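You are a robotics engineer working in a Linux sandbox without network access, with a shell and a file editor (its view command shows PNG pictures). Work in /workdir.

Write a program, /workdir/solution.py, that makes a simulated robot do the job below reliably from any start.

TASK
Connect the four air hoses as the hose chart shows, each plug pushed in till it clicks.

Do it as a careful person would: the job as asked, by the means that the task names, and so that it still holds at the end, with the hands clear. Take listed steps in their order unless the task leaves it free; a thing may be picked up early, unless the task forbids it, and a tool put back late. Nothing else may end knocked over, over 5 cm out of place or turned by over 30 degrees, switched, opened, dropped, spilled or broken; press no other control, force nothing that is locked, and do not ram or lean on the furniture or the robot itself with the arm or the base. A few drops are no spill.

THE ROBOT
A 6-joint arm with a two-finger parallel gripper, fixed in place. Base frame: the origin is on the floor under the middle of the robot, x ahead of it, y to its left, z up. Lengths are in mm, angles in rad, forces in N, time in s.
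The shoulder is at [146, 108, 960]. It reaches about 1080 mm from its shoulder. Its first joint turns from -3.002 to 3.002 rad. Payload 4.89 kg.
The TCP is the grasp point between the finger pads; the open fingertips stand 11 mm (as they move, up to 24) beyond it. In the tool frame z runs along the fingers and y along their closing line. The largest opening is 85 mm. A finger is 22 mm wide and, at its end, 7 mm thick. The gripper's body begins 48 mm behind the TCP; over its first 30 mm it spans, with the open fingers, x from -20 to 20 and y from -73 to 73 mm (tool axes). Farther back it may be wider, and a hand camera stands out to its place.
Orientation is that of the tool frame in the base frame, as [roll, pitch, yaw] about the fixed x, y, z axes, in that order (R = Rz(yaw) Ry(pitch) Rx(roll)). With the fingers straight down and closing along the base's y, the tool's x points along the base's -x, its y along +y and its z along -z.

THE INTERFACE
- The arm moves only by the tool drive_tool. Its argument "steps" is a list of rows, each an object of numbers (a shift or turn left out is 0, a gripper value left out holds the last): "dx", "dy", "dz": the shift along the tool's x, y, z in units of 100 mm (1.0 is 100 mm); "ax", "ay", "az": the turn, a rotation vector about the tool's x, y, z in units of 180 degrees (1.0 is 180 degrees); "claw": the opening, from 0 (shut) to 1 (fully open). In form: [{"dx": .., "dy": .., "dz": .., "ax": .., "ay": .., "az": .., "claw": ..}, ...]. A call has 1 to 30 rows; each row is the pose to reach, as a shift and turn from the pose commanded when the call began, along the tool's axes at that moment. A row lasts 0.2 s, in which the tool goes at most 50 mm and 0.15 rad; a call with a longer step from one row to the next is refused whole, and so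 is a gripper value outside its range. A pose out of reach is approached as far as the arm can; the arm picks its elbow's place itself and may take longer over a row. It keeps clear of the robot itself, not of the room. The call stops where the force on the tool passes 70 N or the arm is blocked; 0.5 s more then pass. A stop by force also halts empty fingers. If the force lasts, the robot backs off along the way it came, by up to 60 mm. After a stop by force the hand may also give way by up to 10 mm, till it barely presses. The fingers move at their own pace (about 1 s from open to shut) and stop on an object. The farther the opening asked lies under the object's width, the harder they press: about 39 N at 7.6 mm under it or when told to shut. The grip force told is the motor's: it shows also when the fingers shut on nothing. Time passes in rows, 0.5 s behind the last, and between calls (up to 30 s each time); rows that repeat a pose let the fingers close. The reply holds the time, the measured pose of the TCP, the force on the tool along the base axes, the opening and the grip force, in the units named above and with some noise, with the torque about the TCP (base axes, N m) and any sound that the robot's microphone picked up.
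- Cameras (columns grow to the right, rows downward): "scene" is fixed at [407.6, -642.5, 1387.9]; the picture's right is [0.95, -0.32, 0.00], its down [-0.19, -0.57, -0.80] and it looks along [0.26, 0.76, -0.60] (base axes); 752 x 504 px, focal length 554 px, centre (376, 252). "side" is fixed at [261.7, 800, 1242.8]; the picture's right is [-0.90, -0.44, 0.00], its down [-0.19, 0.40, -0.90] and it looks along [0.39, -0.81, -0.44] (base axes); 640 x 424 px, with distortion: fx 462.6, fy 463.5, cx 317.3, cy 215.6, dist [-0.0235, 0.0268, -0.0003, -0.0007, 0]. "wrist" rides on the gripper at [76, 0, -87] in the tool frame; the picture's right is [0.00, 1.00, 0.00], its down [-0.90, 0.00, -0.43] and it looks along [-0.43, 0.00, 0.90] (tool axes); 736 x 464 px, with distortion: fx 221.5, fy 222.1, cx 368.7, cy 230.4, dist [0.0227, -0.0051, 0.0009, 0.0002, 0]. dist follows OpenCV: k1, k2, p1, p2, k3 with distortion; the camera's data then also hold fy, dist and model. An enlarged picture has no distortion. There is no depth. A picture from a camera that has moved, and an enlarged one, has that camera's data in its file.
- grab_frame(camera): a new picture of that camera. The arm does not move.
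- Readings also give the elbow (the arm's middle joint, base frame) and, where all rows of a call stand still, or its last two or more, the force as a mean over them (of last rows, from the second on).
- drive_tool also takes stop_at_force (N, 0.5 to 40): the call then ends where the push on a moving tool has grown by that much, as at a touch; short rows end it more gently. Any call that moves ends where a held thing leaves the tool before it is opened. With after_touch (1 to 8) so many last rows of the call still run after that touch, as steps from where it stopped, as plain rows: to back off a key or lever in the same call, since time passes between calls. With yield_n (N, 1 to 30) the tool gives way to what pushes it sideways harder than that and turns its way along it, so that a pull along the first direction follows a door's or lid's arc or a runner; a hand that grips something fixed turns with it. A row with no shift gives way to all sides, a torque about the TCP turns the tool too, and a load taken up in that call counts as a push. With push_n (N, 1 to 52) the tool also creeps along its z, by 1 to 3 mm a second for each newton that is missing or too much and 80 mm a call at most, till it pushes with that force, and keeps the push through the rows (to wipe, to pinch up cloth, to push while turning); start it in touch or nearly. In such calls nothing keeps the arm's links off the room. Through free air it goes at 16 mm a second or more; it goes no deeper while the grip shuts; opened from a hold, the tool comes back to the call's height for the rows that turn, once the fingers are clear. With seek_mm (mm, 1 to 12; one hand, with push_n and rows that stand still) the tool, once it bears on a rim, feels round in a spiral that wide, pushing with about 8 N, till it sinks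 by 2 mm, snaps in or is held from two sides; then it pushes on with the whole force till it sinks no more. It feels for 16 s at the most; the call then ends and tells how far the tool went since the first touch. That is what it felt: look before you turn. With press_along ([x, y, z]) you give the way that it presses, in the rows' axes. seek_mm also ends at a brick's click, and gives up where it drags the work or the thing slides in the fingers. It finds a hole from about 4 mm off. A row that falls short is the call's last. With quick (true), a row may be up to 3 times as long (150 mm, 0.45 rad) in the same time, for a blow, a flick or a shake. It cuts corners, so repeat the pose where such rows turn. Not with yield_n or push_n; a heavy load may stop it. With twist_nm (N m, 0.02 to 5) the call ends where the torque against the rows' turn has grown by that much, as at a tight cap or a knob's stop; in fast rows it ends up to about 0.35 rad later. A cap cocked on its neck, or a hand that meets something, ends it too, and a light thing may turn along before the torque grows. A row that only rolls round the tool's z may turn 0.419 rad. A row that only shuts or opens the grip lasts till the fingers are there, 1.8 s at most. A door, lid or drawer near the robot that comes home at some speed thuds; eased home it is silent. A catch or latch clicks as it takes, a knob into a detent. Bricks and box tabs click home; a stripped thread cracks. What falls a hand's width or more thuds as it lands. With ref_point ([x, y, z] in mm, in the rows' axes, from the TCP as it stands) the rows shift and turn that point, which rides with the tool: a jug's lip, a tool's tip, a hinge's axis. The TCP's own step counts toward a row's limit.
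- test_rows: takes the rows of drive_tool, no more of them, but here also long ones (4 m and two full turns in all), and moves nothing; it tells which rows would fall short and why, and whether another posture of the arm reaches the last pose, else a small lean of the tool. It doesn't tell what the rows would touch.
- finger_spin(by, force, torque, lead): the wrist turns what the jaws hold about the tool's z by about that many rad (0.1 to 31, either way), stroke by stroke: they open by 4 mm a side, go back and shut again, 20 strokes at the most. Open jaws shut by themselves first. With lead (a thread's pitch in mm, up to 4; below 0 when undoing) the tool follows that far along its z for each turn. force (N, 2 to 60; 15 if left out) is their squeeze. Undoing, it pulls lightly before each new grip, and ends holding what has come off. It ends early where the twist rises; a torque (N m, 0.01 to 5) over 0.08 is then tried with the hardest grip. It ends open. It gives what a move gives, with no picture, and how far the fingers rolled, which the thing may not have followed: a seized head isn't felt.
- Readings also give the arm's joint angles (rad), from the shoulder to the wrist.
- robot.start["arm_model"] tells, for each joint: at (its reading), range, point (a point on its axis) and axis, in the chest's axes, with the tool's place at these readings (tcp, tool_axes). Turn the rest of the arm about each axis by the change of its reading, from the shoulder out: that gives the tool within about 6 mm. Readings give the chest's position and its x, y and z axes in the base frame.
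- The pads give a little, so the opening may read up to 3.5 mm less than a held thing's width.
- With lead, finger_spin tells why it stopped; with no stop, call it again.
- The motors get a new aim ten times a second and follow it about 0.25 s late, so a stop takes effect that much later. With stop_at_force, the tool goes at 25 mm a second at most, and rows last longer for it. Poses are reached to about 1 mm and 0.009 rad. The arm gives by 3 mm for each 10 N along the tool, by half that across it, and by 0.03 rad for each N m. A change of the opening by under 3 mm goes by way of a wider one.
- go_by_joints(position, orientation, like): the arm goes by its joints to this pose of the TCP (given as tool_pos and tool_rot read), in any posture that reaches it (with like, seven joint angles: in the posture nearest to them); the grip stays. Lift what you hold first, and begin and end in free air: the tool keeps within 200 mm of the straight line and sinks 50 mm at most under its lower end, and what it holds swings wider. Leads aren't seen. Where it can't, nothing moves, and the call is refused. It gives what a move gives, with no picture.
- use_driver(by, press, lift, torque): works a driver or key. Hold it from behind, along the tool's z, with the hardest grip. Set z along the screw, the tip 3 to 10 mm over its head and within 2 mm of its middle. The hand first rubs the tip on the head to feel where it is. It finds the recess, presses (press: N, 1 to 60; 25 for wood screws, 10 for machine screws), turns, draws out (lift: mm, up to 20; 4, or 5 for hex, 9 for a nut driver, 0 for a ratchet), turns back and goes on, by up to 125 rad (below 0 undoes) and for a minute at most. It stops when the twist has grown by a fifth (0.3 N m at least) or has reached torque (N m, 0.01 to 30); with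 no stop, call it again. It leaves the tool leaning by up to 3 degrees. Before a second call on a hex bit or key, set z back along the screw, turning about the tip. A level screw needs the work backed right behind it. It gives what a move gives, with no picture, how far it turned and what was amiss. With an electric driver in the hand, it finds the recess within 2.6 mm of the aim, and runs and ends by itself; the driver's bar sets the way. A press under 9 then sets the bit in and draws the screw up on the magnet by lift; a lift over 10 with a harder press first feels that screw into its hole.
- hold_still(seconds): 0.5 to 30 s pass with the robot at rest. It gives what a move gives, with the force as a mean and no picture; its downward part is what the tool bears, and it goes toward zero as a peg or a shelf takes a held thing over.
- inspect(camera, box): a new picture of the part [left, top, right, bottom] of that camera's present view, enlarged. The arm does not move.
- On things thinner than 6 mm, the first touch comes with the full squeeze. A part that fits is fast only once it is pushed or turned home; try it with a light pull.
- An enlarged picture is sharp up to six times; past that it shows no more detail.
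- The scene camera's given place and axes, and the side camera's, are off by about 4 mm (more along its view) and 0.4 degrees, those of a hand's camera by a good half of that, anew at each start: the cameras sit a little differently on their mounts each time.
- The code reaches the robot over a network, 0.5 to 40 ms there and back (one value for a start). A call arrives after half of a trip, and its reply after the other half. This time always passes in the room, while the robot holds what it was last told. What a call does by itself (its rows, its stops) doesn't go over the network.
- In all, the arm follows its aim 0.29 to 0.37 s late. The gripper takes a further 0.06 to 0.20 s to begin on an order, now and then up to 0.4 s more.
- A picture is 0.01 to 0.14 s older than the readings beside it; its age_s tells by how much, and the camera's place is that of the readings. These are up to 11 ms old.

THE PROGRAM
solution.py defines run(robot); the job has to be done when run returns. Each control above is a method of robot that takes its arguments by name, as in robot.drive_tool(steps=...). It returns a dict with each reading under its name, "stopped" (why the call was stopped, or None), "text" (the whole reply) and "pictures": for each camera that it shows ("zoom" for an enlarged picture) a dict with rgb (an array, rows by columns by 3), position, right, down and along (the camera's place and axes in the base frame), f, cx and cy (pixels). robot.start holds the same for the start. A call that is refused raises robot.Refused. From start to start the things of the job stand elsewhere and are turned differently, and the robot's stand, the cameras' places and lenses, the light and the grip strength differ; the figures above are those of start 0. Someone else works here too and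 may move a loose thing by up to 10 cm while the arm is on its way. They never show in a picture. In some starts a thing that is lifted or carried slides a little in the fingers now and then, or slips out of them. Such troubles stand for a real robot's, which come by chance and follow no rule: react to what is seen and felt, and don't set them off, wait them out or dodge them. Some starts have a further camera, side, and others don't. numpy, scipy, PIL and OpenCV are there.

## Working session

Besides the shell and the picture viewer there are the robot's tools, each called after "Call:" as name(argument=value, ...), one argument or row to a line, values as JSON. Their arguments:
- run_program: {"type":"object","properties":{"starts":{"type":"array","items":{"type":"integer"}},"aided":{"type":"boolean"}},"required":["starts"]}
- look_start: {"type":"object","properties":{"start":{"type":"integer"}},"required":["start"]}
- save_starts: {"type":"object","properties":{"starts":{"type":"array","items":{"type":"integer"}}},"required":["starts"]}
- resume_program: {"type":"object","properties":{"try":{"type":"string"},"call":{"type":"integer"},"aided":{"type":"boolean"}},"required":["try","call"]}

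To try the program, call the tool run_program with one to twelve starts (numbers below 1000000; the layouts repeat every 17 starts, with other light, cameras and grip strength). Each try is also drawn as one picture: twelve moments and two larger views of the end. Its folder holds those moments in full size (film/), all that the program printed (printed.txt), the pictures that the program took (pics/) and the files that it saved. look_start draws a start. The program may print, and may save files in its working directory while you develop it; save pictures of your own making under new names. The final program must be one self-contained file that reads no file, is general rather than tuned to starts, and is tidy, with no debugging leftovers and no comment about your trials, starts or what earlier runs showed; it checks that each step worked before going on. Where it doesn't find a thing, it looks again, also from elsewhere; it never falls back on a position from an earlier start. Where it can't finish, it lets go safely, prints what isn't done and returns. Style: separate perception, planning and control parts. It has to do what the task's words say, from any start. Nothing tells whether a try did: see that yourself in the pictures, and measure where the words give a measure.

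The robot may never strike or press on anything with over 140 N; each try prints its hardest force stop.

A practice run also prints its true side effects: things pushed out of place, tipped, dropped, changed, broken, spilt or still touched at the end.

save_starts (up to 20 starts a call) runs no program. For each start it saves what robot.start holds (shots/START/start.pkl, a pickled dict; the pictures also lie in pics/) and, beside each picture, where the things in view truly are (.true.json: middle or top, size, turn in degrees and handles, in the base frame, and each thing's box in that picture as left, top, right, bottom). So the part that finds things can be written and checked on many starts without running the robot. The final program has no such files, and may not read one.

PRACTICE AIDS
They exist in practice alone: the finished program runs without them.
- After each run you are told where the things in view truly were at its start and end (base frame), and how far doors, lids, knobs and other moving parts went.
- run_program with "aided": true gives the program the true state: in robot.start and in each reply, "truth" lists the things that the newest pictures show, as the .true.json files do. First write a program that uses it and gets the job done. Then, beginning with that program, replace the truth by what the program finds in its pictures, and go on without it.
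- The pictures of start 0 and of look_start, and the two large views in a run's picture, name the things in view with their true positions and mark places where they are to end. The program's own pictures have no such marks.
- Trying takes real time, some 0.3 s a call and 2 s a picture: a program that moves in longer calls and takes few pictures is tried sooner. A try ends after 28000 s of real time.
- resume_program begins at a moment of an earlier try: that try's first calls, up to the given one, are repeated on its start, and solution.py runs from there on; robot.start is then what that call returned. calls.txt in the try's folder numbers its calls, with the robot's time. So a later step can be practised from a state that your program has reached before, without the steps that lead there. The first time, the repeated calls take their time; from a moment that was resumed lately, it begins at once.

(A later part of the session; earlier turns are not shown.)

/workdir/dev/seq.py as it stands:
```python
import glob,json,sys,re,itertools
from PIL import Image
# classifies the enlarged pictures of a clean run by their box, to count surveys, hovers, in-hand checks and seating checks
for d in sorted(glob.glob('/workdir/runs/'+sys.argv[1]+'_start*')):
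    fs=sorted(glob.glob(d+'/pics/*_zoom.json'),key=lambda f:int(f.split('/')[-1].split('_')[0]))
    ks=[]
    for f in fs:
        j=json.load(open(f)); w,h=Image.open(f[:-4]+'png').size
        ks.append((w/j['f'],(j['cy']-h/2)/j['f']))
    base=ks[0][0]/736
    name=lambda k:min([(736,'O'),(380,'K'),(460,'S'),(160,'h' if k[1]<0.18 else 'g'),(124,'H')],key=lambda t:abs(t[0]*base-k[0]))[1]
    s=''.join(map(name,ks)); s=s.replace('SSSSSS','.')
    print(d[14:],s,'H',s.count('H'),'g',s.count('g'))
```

Call:
run_program(
  starts=[507411,967942,627059,958050,873765,522172,506790,569182,956019,657807,214975,209128],
)

```text
start 507411: the program ran to its end; ended at 646 s after 405 calls; force stops 0; side effects: none; picture: runs/019_start507411/film.png
truly, at the start (base frame, mm): blue air hose middle [571.0, 445.0, 744.0]; blue hose plug middle [677.0, 517.0, 748.0], turned -84.0 degrees; blue hose plug middle [691.0, 398.0, 748.0], turned -84.0 degrees; yellow air hose middle [592.0, 275.0, 744.0]; yellow hose plug middle [712.0, 322.0, 748.0], turned -96.0 degrees; yellow hose plug middle [699.0, 203.0, 748.0], turned -96.0 degrees; red air hose middle [584.0, 75.0, 744.0]; red hose plug middle [702.0, 124.0, 748.0], turned -94.0 degrees; red hose plug middle [693.0, 5.0, 748.0], turned -97.0 degrees; green air hose middle [582.0, -66.0, 744.0]; green hose plug middle [713.0, -71.0, 748.0], turned -118.0 degrees; green hose plug middle [651.0, -174.0, 748.0], turned -120.0 degrees
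truly, at the end (base frame, mm): blue air hose middle [696.0, 348.0, 772.0]; blue hose plug middle [798.0, 465.0, 785.0], turned -89.0 degrees; blue hose plug middle [798.0, 230.0, 785.0], turned -91.0 degrees; yellow air hose middle [689.0, 265.0, 768.0]; yellow hose plug middle [798.0, 350.0, 785.0], turned -90.0 degrees; yellow hose plug middle [798.0, 180.0, 785.0], turned -90.0 degrees; red air hose middle [689.0, 45.0, 767.0]; red hose plug middle [798.0, 130.0, 785.0], turned -90.0 degrees; red hose plug middle [798.0, -40.0, 785.0], turned -90.0 degrees; green air hose middle [696.0, -37.0, 772.0]; green hose plug middle [798.0, 80.0, 785.0], turned -90.0 degrees; green hose plug middle [798.0, -155.0, 785.0], turned -90.0 degrees
All four hoses are connected.

start 967942: the program ran to its end; ended at 875 s after 524 calls; force stops 0; side effects: none; picture: runs/019_start967942/film.png
truly, at the start (base frame, mm): blue air hose middle [575.0, 458.0, 744.0]; blue hose plug middle [679.0, 534.0, 748.0], turned -81.0 degrees; blue hose plug middle [697.0, 415.0, 748.0], turned -81.0 degrees; yellow air hose middle [592.0, 244.0, 746.0]; yellow hose plug middle [675.0, 352.0, 748.0], turned -65.0 degrees; yellow hose plug middle [722.0, 217.0, 748.0], turned -74.0 degrees; red air hose middle [589.0, 235.0, 744.0]; red hose plug middle [713.0, 259.0, 748.0], turned -106.0 degrees; red hose plug middle [686.0, 157.0, 748.0], turned -101.0 degrees; green air hose middle [539.0, -13.0, 744.0]; green hose plug middle [668.0, -20.0, 748.0], turned -121.0 degrees; green hose plug middle [607.0, -123.0, 748.0], turned -121.0 degrees
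truly, at the end (base frame, mm): blue air hose middle [695.0, 399.0, 772.0]; blue hose plug middle [798.0, 515.0, 785.0], turned -89.0 degrees; blue hose plug middle [798.0, 281.0, 785.0], turned -92.0 degrees; yellow air hose middle [688.0, 315.0, 767.0]; yellow hose plug middle [798.0, 400.0, 785.0], turned -90.0 degrees; yellow hose plug middle [798.0, 230.0, 785.0], turned -90.0 degrees; red air hose middle [689.0, 95.0, 767.0]; red hose plug middle [798.0, 180.0, 785.0], turned -90.0 degrees; red hose plug middle [798.0, 10.0, 785.0], turned -90.0 degrees; green air hose middle [696.0, 14.0, 772.0]; green hose plug middle [798.0, 130.0, 785.0], turned -89.0 degrees; green hose plug middle [798.0, -104.0, 785.0], turned -91.0 degrees
All four hoses are connected.

start 627059: the program ran to its end; ended at 766 s after 469 calls; force stops 0; side effects: none; picture: runs/019_start627059/film.png
truly, at the start (base frame, mm): blue air hose middle [537.0, 471.0, 744.0]; blue hose plug middle [619.0, 570.0, 748.0], turned -67.0 degrees; blue hose plug middle [666.0, 459.0, 748.0], turned -67.0 degrees; yellow air hose middle [597.0, 328.0, 744.0]; yellow hose plug middle [701.0, 408.0, 748.0], turned -80.0 degrees; yellow hose plug middle [718.0, 289.0, 748.0], turned -80.0 degrees; red air hose middle [576.0, 224.0, 746.0]; red hose plug middle [661.0, 323.0, 749.0], turned -66.0 degrees; red hose plug middle [700.0, 217.0, 748.0], turned -64.0 degrees; green air hose middle [571.0, -57.0, 744.0]; green hose plug middle [667.0, 29.0, 748.0], turned -76.0 degrees; green hose plug middle [696.0, -88.0, 748.0], turned -76.0 degrees
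truly, at the end (base frame, mm): blue air hose middle [696.0, 448.0, 772.0]; blue hose plug middle [798.0, 565.0, 785.0], turned -90.0 degrees; blue hose plug middle [798.0, 330.0, 785.0], turned -90.0 degrees; yellow air hose middle [689.0, 365.0, 766.0]; yellow hose plug middle [798.0, 450.0, 785.0], turned -90.0 degrees; yellow hose plug middle [798.0, 280.0, 785.0], turned -90.0 degrees; red air hose middle [689.0, 145.0, 766.0]; red hose plug middle [798.0, 230.0, 785.0], turned -90.0 degrees; red hose plug middle [798.0, 60.0, 785.0], turned -90.0 degrees; green air hose middle [696.0, 63.0, 771.0]; green hose plug middle [798.0, 180.0, 785.0], turned -89.0 degrees; green hose plug middle [798.0, -55.0, 785.0], turned -91.0 degrees
All four hoses are connected.

start 958050: the program ran to its end; ended at 670 s after 402 calls; force stops 0; side effects: none; picture: runs/019_start958050/film.png
truly, at the start (base frame, mm): blue air hose middle [618.0, 341.0, 744.0]; blue hose plug middle [724.0, 414.0, 748.0], turned -83.0 degrees; blue hose plug middle [739.0, 295.0, 748.0], turned -83.0 degrees; yellow air hose middle [613.0, 173.0, 744.0]; yellow hose plug middle [729.0, 230.0, 748.0], turned -92.0 degrees; yellow hose plug middle [725.0, 110.0, 748.0], turned -92.0 degrees; red air hose middle [564.0, -7.0, 744.0]; red hose plug middle [688.0, 29.0, 748.0], turned -102.0 degrees; red hose plug middle [663.0, -89.0, 748.0], turned -102.0 degrees; green air hose middle [563.0, -256.0, 744.0]; green hose plug middle [632.0, -147.0, 748.0], turned -60.0 degrees; green hose plug middle [692.0, -251.0, 748.0], turned -60.0 degrees
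truly, at the end (base frame, mm): blue air hose middle [696.0, 249.0, 771.0]; blue hose plug middle [798.0, 365.0, 785.0], turned -90.0 degrees; blue hose plug middle [798.0, 131.0, 785.0], turned -91.0 degrees; yellow air hose middle [689.0, 165.0, 766.0]; yellow hose plug middle [798.0, 250.0, 784.0], turned -90.0 degrees; yellow hose plug middle [798.0, 80.0, 785.0], turned -90.0 degrees; red air hose middle [689.0, -55.0, 767.0]; red hose plug middle [798.0, 30.0, 785.0], turned -90.0 degrees; red hose plug middle [798.0, -140.0, 785.0], turned -90.0 degrees; green air hose middle [696.0, -137.0, 772.0]; green hose plug middle [798.0, -20.0, 785.0], turned -89.0 degrees; green hose plug middle [798.0, -254.0, 785.0], turned -91.0 degrees
All four hoses are connected.

start 873765: the program ran to its end; ended at 783 s after 478 calls; force stops 0; side effects: none; picture: runs/019_start873765/film.png
truly, at the start (base frame, mm): blue air hose middle [578.0, 495.0, 744.0]; blue hose plug middle [660.0, 594.0, 748.0], turned -67.0 degrees; blue hose plug middle [707.0, 484.0, 748.0], turned -67.0 degrees; yellow air hose middle [593.0, 280.0, 744.0]; yellow hose plug middle [681.0, 385.0, 748.0], turned -65.0 degrees; yellow hose plug middle [715.0, 268.0, 748.0], turned -65.0 degrees; red air hose middle [621.0, 189.0, 748.0]; red hose plug middle [744.0, 228.0, 750.0], turned -100.0 degrees; red hose plug middle [723.0, 110.0, 748.0], turned -99.0 degrees; green air hose middle [511.0, -21.0, 742.0]; green hose plug middle [607.0, 66.0, 748.0], turned -76.0 degrees; green hose plug middle [637.0, -51.0, 748.0], turned -75.0 degrees
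truly, at the end (base frame, mm): blue air hose middle [696.0, 448.0, 772.0]; blue hose plug middle [798.0, 564.0, 785.0], turned -89.0 degrees; blue hose plug middle [798.0, 331.0, 785.0], turned -91.0 degrees; yellow air hose middle [689.0, 365.0, 767.0]; yellow hose plug middle [798.0, 450.0, 785.0], turned -90.0 degrees; yellow hose plug middle [798.0, 280.0, 785.0], turned -90.0 degrees; red air hose middle [689.0, 145.0, 767.0]; red hose plug middle [798.0, 230.0, 785.0], turned -90.0 degrees; red hose plug middle [798.0, 60.0, 785.0], turned -90.0 degrees; green air hose middle [696.0, 63.0, 772.0]; green hose plug middle [798.0, 180.0, 785.0], turned -90.0 degrees; green hose plug middle [798.0, -55.0, 785.0], turned -91.0 degrees
All four hoses are connected.

start 522172: the program ran to its end; ended at 737 s after 432 calls; force stops 0; side effects: none; picture: runs/019_start522172/film.png
truly, at the start (base frame, mm): blue air hose middle [500.0, 274.0, 744.0]; blue hose plug middle [570.0, 382.0, 748.0], turned -61.0 degrees; blue hose plug middle [629.0, 277.0, 748.0], turned -61.0 degrees; yellow air hose middle [552.0, 86.0, 746.0]; yellow hose plug middle [674.0, 84.0, 748.0], turned -120.0 degrees; yellow hose plug middle [637.0, -8.0, 749.0], turned -111.0 degrees; red air hose middle [571.0, -29.0, 744.0]; red hose plug middle [687.0, 23.0, 748.0], turned -94.0 degrees; red hose plug middle [683.0, -97.0, 748.0], turned -94.0 degrees; green air hose middle [493.0, -182.0, 744.0]; green hose plug middle [613.0, -136.0, 748.0], turned -97.0 degrees; green hose plug middle [599.0, -255.0, 748.0], turned -97.0 degrees
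truly, at the end (base frame, mm): blue air hose middle [646.0, 248.0, 772.0]; blue hose plug middle [748.0, 365.0, 785.0], turned -89.0 degrees; blue hose plug middle [748.0, 131.0, 785.0], turned -91.0 degrees; yellow air hose middle [639.0, 166.0, 767.0]; yellow hose plug middle [748.0, 250.0, 785.0], turned -90.0 degrees; yellow hose plug middle [748.0, 80.0, 785.0], turned -90.0 degrees; red air hose middle [639.0, -55.0, 768.0]; red hose plug middle [748.0, 30.0, 785.0], turned -90.0 degrees; red hose plug middle [748.0, -140.0, 785.0], turned -90.0 degrees; green air hose middle [646.0, -137.0, 773.0]; green hose plug middle [748.0, -20.0, 785.0], turned -89.0 degrees; green hose plug middle [748.0, -254.0, 785.0], turned -91.0 degrees
All four hoses are connected.

start 506790: the program ran to its end; ended at 925 s after 575 calls; force stops 0; side effects: none; picture: runs/019_start506790/film.png
truly, at the start (base frame, mm): blue air hose middle [538.0, 379.0, 744.0]; blue hose plug middle [663.0, 411.0, 748.0], turned -104.0 degrees; blue hose plug middle [635.0, 294.0, 748.0], turned -104.0 degrees; yellow air hose middle [605.0, 135.0, 746.0]; yellow hose plug middle [725.0, 141.0, 748.0], turned -120.0 degrees; yellow hose plug middle [691.0, 31.0, 749.0], turned -116.0 degrees; red air hose middle [597.0, 26.0, 746.0]; red hose plug middle [717.0, 85.0, 748.0], turned -90.0 degrees; red hose plug middle [703.0, -28.0, 750.0], turned -84.0 degrees; green air hose middle [539.0, -89.0, 747.0]; green hose plug middle [665.0, -101.0, 749.0], turned -124.0 degrees; green hose plug middle [605.0, -198.0, 748.0], turned -119.0 degrees; gold heel piece middle [478.0, -553.0, 754.0], turned -90.0 degrees
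truly, at the end (base frame, mm): blue air hose middle [696.0, 298.0, 772.0]; blue hose plug middle [798.0, 415.0, 785.0], turned -89.0 degrees; blue hose plug middle [798.0, 180.0, 785.0], turned -90.0 degrees; yellow air hose middle [689.0, 215.0, 766.0]; yellow hose plug middle [798.0, 300.0, 785.0], turned -90.0 degrees; yellow hose plug middle [798.0, 130.0, 785.0], turned -90.0 degrees; red air hose middle [689.0, -5.0, 766.0]; red hose plug middle [798.0, 80.0, 785.0], turned -90.0 degrees; red hose plug middle [798.0, -90.0, 785.0], turned -90.0 degrees; green air hose middle [696.0, -87.0, 772.0]; green hose plug middle [798.0, 30.0, 785.0], turned -89.0 degrees; green hose plug middle [798.0, -205.0, 785.0], turned -90.0 degrees
All four hoses are connected.

start 569182: the program ran to its end; ended at 896 s after 540 calls; force stops 0; side effects: none; picture: runs/019_start569182/film.png
truly, at the start (base frame, mm): blue air hose middle [565.0, 357.0, 742.0]; blue hose plug middle [685.0, 404.0, 748.0], turned -96.0 degrees; blue hose plug middle [672.0, 287.0, 749.0], turned -96.0 degrees; yellow air hose middle [666.0, 243.0, 744.0]; yellow hose plug middle [765.0, 326.0, 748.0], turned -78.0 degrees; yellow hose plug middle [790.0, 208.0, 748.0], turned -78.0 degrees; red air hose middle [636.0, 35.0, 744.0]; red hose plug middle [703.0, 145.0, 748.0], turned -59.0 degrees; red hose plug middle [765.0, 42.0, 748.0], turned -59.0 degrees; green air hose middle [635.0, -128.0, 744.0]; green hose plug middle [726.0, -37.0, 748.0], turned -73.0 degrees; green hose plug middle [762.0, -151.0, 748.0], turned -73.0 degrees
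truly, at the end (base frame, mm): blue air hose middle [745.0, 349.0, 772.0]; blue hose plug middle [848.0, 465.0, 785.0], turned -89.0 degrees; blue hose plug middle [848.0, 231.0, 785.0], turned -92.0 degrees; yellow air hose middle [739.0, 265.0, 767.0]; yellow hose plug middle [848.0, 350.0, 785.0], turned -90.0 degrees; yellow hose plug middle [848.0, 180.0, 785.0], turned -90.0 degrees; red air hose middle [739.0, 45.0, 767.0]; red hose plug middle [848.0, 130.0, 785.0], turned -90.0 degrees; red hose plug middle [848.0, -40.0, 785.0], turned -90.0 degrees; green air hose middle [746.0, -37.0, 771.0]; green hose plug middle [848.0, 80.0, 785.0], turned -89.0 degrees; green hose plug middle [848.0, -154.0, 785.0], turned -91.0 degrees
All four hoses are connected.

start 956019: the program ran to its end; ended at 936 s after 569 calls; force stops 0; side effects: none; picture: runs/019_start956019/film.png
truly, at the start (base frame, mm): blue air hose middle [601.0, 335.0, 744.0]; blue hose plug middle [729.0, 321.0, 748.0], turned -124.0 degrees; blue hose plug middle [662.0, 221.0, 748.0], turned -124.0 degrees; yellow air hose middle [608.0, 16.0, 749.0]; yellow hose plug middle [677.0, 129.0, 749.0], turned -57.0 degrees; yellow hose plug middle [741.0, 9.0, 749.0], turned -68.0 degrees; red air hose middle [598.0, 18.0, 744.0]; red hose plug middle [719.0, 71.0, 748.0], turned -92.0 degrees; red hose plug middle [704.0, -43.0, 748.0], turned -89.0 degrees; green air hose middle [589.0, -137.0, 744.0]; green hose plug middle [710.0, -92.0, 748.0], turned -98.0 degrees; green hose plug middle [694.0, -211.0, 748.0], turned -98.0 degrees
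truly, at the end (base frame, mm): blue air hose middle [696.0, 298.0, 772.0]; blue hose plug middle [798.0, 415.0, 785.0], turned -89.0 degrees; blue hose plug middle [798.0, 181.0, 785.0], turned -91.0 degrees; yellow air hose middle [689.0, 215.0, 767.0]; yellow hose plug middle [798.0, 300.0, 785.0], turned -90.0 degrees; yellow hose plug middle [798.0, 130.0, 785.0], turned -90.0 degrees; red air hose middle [688.0, -5.0, 768.0]; red hose plug middle [798.0, 80.0, 785.0], turned -90.0 degrees; red hose plug middle [798.0, -90.0, 785.0], turned -90.0 degrees; green air hose middle [696.0, -87.0, 772.0]; green hose plug middle [798.0, 30.0, 785.0], turned -90.0 degrees; green hose plug middle [798.0, -204.0, 785.0], turned -91.0 degrees
All four hoses are connected.

start 657807: the program ran to its end; ended at 668 s after 402 calls; force stops 0; side effects: none; picture: runs/019_start657807/film.png
truly, at the start (base frame, mm): blue air hose middle [671.0, 289.0, 744.0]; blue hose plug middle [729.0, 405.0, 748.0], turned -54.0 degrees; blue hose plug middle [799.0, 307.0, 748.0], turned -54.0 degrees; yellow air hose middle [703.0, 70.0, 744.0]; yellow hose plug middle [768.0, 180.0, 748.0], turned -61.0 degrees; yellow hose plug middle [832.0, 78.0, 748.0], turned -57.0 degrees; red air hose middle [685.0, -94.0, 744.0]; red hose plug middle [777.0, -20.0, 748.0], turned -80.0 degrees; red hose plug middle [811.0, -103.0, 748.0], turned -69.0 degrees; green air hose middle [711.0, -257.0, 744.0]; green hose plug middle [807.0, -171.0, 748.0], turned -76.0 degrees; green hose plug middle [836.0, -288.0, 748.0], turned -76.0 degrees
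truly, at the end (base frame, mm): blue air hose middle [796.0, 248.0, 772.0]; blue hose plug middle [898.0, 365.0, 785.0], turned -89.0 degrees; blue hose plug middle [898.0, 131.0, 785.0], turned -91.0 degrees; yellow air hose middle [789.0, 165.0, 766.0]; yellow hose plug middle [898.0, 250.0, 785.0], turned -90.0 degrees; yellow hose plug middle [898.0, 80.0, 785.0], turned -90.0 degrees; red air hose middle [788.0, -55.0, 767.0]; red hose plug middle [898.0, 30.0, 785.0], turned -90.0 degrees; red hose plug middle [898.0, -140.0, 785.0], turned -90.0 degrees; green air hose middle [796.0, -138.0, 772.0]; green hose plug middle [898.0, -20.0, 785.0], turned -89.0 degrees; green hose plug middle [898.0, -254.0, 785.0], turned -90.0 degrees
All four hoses are connected.

start 214975: the program ran to its end; ended at 750 s after 452 calls; force stops 0; side effects: none; picture: runs/019_start214975/film.png
truly, at the start (base frame, mm): blue air hose middle [504.0, 491.0, 744.0]; blue hose plug middle [613.0, 559.0, 748.0], turned -86.0 degrees; blue hose plug middle [622.0, 439.0, 748.0], turned -86.0 degrees; yellow air hose middle [564.0, 301.0, 744.0]; yellow hose plug middle [669.0, 376.0, 748.0], turned -83.0 degrees; yellow hose plug middle [685.0, 257.0, 748.0], turned -83.0 degrees; red air hose middle [551.0, 160.0, 744.0]; red hose plug middle [666.0, 219.0, 748.0], turned -91.0 degrees; red hose plug middle [665.0, 99.0, 748.0], turned -91.0 degrees; green air hose middle [515.0, -52.0, 744.0]; green hose plug middle [637.0, -12.0, 748.0], turned -99.0 degrees; green hose plug middle [617.0, -130.0, 748.0], turned -99.0 degrees
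truly, at the end (base frame, mm): blue air hose middle [646.0, 398.0, 772.0]; blue hose plug middle [748.0, 515.0, 785.0], turned -90.0 degrees; blue hose plug middle [748.0, 280.0, 785.0], turned -90.0 degrees; yellow air hose middle [639.0, 315.0, 767.0]; yellow hose plug middle [748.0, 400.0, 785.0], turned -90.0 degrees; yellow hose plug middle [748.0, 230.0, 785.0], turned -90.0 degrees; red air hose middle [639.0, 95.0, 767.0]; red hose plug middle [748.0, 180.0, 785.0], turned -90.0 degrees; red hose plug middle [748.0, 10.0, 785.0], turned -90.0 degrees; green air hose middle [646.0, 13.0, 772.0]; green hose plug middle [748.0, 130.0, 785.0], turned -90.0 degrees; green hose plug middle [748.0, -105.0, 785.0], turned -90.0 degrees
All four hoses are connected.

start 209128: the program ran to its end; ended at 958 s after 556 calls; force stops 0; side effects: none; picture: runs/019_start209128/film.png
truly, at the start (base frame, mm): blue air hose middle [675.0, 442.0, 744.0]; blue hose plug middle [804.0, 439.0, 748.0], turned -119.0 degrees; blue hose plug middle [745.0, 334.0, 748.0], turned -119.0 degrees; yellow air hose middle [647.0, 132.0, 746.0]; yellow hose plug middle [748.0, 219.0, 748.0], turned -74.0 degrees; yellow hose plug middle [764.0, 109.0, 748.0], turned -71.0 degrees; red air hose middle [655.0, 13.0, 746.0]; red hose plug middle [773.0, 55.0, 749.0], turned -100.0 degrees; red hose plug middle [764.0, -60.0, 748.0], turned -97.0 degrees; green air hose middle [604.0, -263.0, 744.0]; green hose plug middle [657.0, -146.0, 748.0], turned -52.0 degrees; green hose plug middle [731.0, -241.0, 748.0], turned -52.0 degrees
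truly, at the end (base frame, mm): blue air hose middle [746.0, 248.0, 772.0]; blue hose plug middle [848.0, 365.0, 785.0], turned -89.0 degrees; blue hose plug middle [848.0, 131.0, 785.0], turned -91.0 degrees; yellow air hose middle [739.0, 165.0, 767.0]; yellow hose plug middle [848.0, 250.0, 785.0], turned -90.0 degrees; yellow hose plug middle [848.0, 80.0, 785.0], turned -90.0 degrees; red air hose middle [739.0, -55.0, 767.0]; red hose plug middle [848.0, 30.0, 785.0], turned -90.0 degrees; red hose plug middle [848.0, -140.0, 785.0], turned -90.0 degrees; green air hose middle [746.0, -137.0, 772.0]; green hose plug middle [848.0, -20.0, 785.0], turned -89.0 degrees; green hose plug middle [848.0, -255.0, 785.0], turned -91.0 degrees
All four hoses are connected.
```

```bash
cd /workdir; python dev/seq.py 019; md5sum solution.py runs/019_start209128/solution.py runs/017_start1700/solution.py; grep -n "#" solution.py | grep -v "=====" | cut -c1-150
```

```text
019_start209128 OOKKKKKKKK.h.h.h.h.h.h.h.h.h.h.hH.h.hH.h.hH.hH.hH.hH.hH.hH.gggggggg H 8 g 8
019_start214975 OOKKKKKKKK.h.h.h.h.h.hH.h.hH.h.hH.hH.hH.hH.hH.hH.gggggggg H 8 g 8
019_start506790 OOKKKKKKKK.h.h.h.h.h.h.h.h.h.hH.hH.h.h.hH.h.hH.hH.hH.hH.hH.gggggggg H 8 g 8
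019_start507411 OOKKKKKKKK.h.h.h.hH.h.hH.h.hH.hH.hH.hH.hH.hH.gggggggg H 8 g 8
019_start522172 OOKKKKKKKK.h.h.h.h.h.h.hH.h.hH.hH.hH.hH.hH.hH.hH.gggggggg H 8 g 8
019_start569182 OOKKKKKKKK.h.h.h.h.h.h.h.h.h.hH.h.hH.h.hH.hH.hH.hH.hH.hH.gggggggg H 8 g 8
019_start627059 OOKKKKKKKK.h.h.h.h.h.h.hH.h.hH.h.hH.hH.hH.hH.hH.hH.gggggggg H 8 g 8
019_start657807 OOKKKKKKKK.h.h.h.hH.h.hH.h.hH.hH.hH.hH.hH.hH.gggggggg H 8 g 8
019_start873765 OOKKKKKKKK.h.h.h.h.h.h.hH.h.hH.h.hH.hH.hH.hH.hH.hH.gggggggg H 8 g 8
019_start956019 OOKKKKKKKK.h.h.h.h.h.h.h.h.h.h.hH.h.hH.h.hH.hH.hH.hH.hH.hH.gggggggg H 8 g 8
019_start958050 OOKKKKKKKK.h.h.h.hH.h.hH.h.hH.hH.hH.hH.hH.hH.gggggggg H 8 g 8
019_start967942 OOKKKKKKKK.h.h.h.h.h.h.h.h.hH.h.hH.h.hH.hH.hH.hH.hH.hH.gggggggg H 8 g 8
c7083c41bbdd536dffe7c068f4e0776a  solution.py
c7083c41bbdd536dffe7c068f4e0776a  runs/019_start209128/solution.py
c7083c41bbdd536dffe7c068f4e0776a  runs/017_start1700/solution.py
22:# The sockets from left to right, and the hose chart: each hose's left and right socket.
30:# The equipment. A plug is a coloured octagonal body between a steel nipple and a steel ferrule.
37:# The hand.
39:CAMERA_PITCH = -64.5  # with the fingers straight down
48:# Geometry
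94:# Perception: pictures and colours
149:# Perception: sockets
199:    points = max(levels, key=lambda level: np.exp(-(pdist(level) / 4) ** 2).sum())  # where the rays meet
239:# Perception: hoses
285:    lit = view.value > 0.52 * view.grey  # the floor beyond the bench is a dark green
420:        hose_like[:, -1] = 0  # the fittings from here on have colours of their own
457:# Perception: the exact pose of one plug
466:# The parts of a plug along its axis, each with whether it has the hose's colour.
586:# Planning
589:# A connected hose hangs in the air, and a plug holds only a light pull. In this order no plug
590:# has to be carried across a hanging hose, and none comes to lie under one.
595:# Each hose's side of the bench (+1 is left), and how far out its plugs must lie while it is loose.
597:# Where the free plug of a half-connected inner hose has to wait: the outer hose will hang round it.
602:NUDGE = 9.0  # how far a finger may push a hose or a loose plug aside
806:        yield colour, leading, LANE_X, side * max(target + 200, outer + 40)  # drags it out from under
823:# Control: the arm
826:# The tool's pose on a plug that it holds, and on a hose.
831:# A plug that stands out by more than the first is pushed again; past the second it isn't home.
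915:# Control: looking
943:    # Stations before the row: (offset to the left, yaw, tilt, distance before the manifold, height over it).
992:# Control: handling
1109:        held = Pose(arm.tool.inner(plug.at) * [1, 0, 1], PLUG_GRIP.inverse().axes)  # the fingers centre it
1130:# The job
```

View /workdir/runs/019_start506790/film.png

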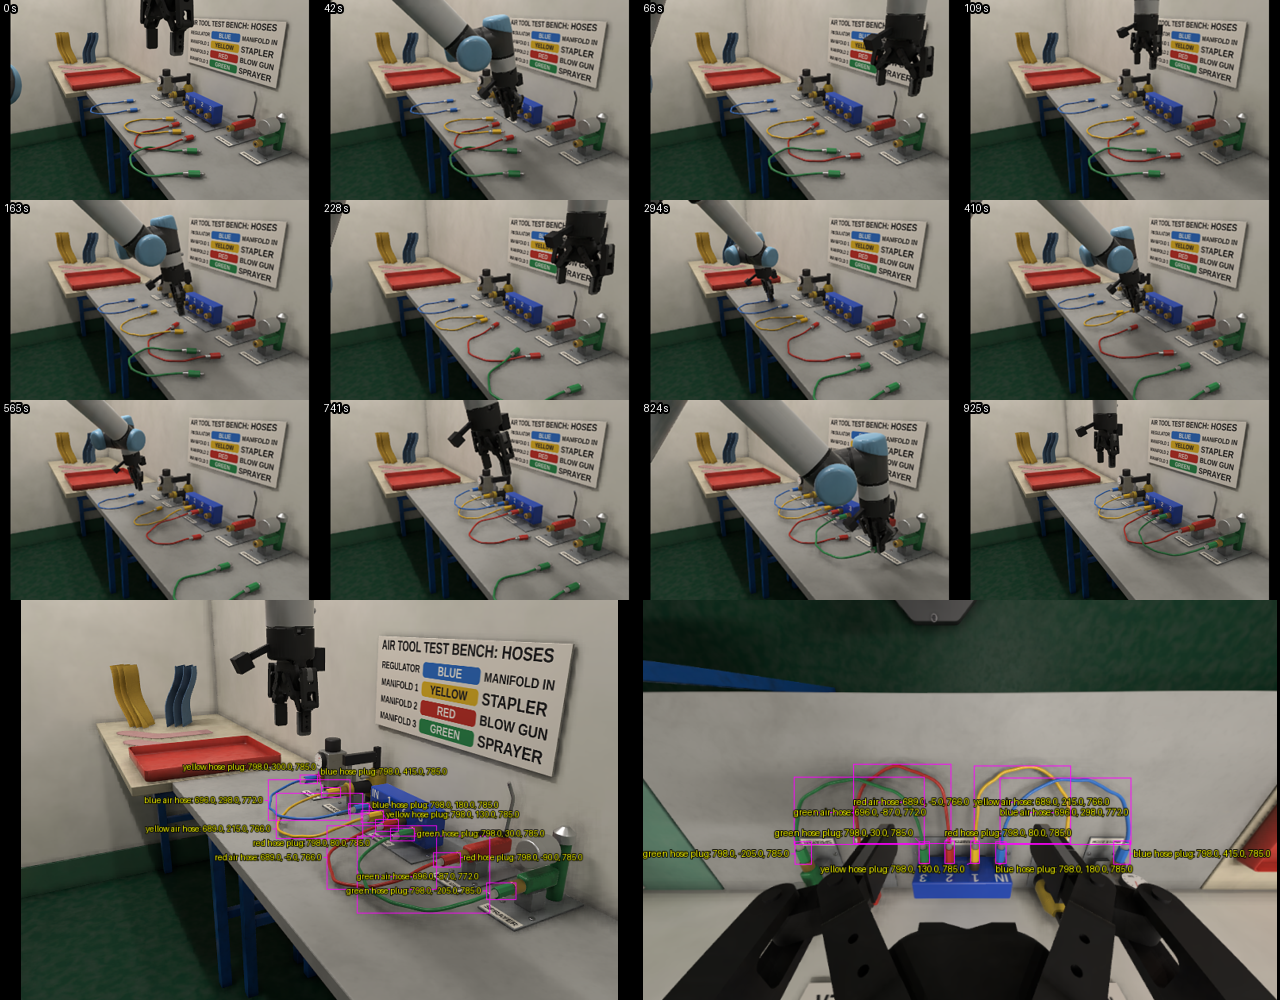

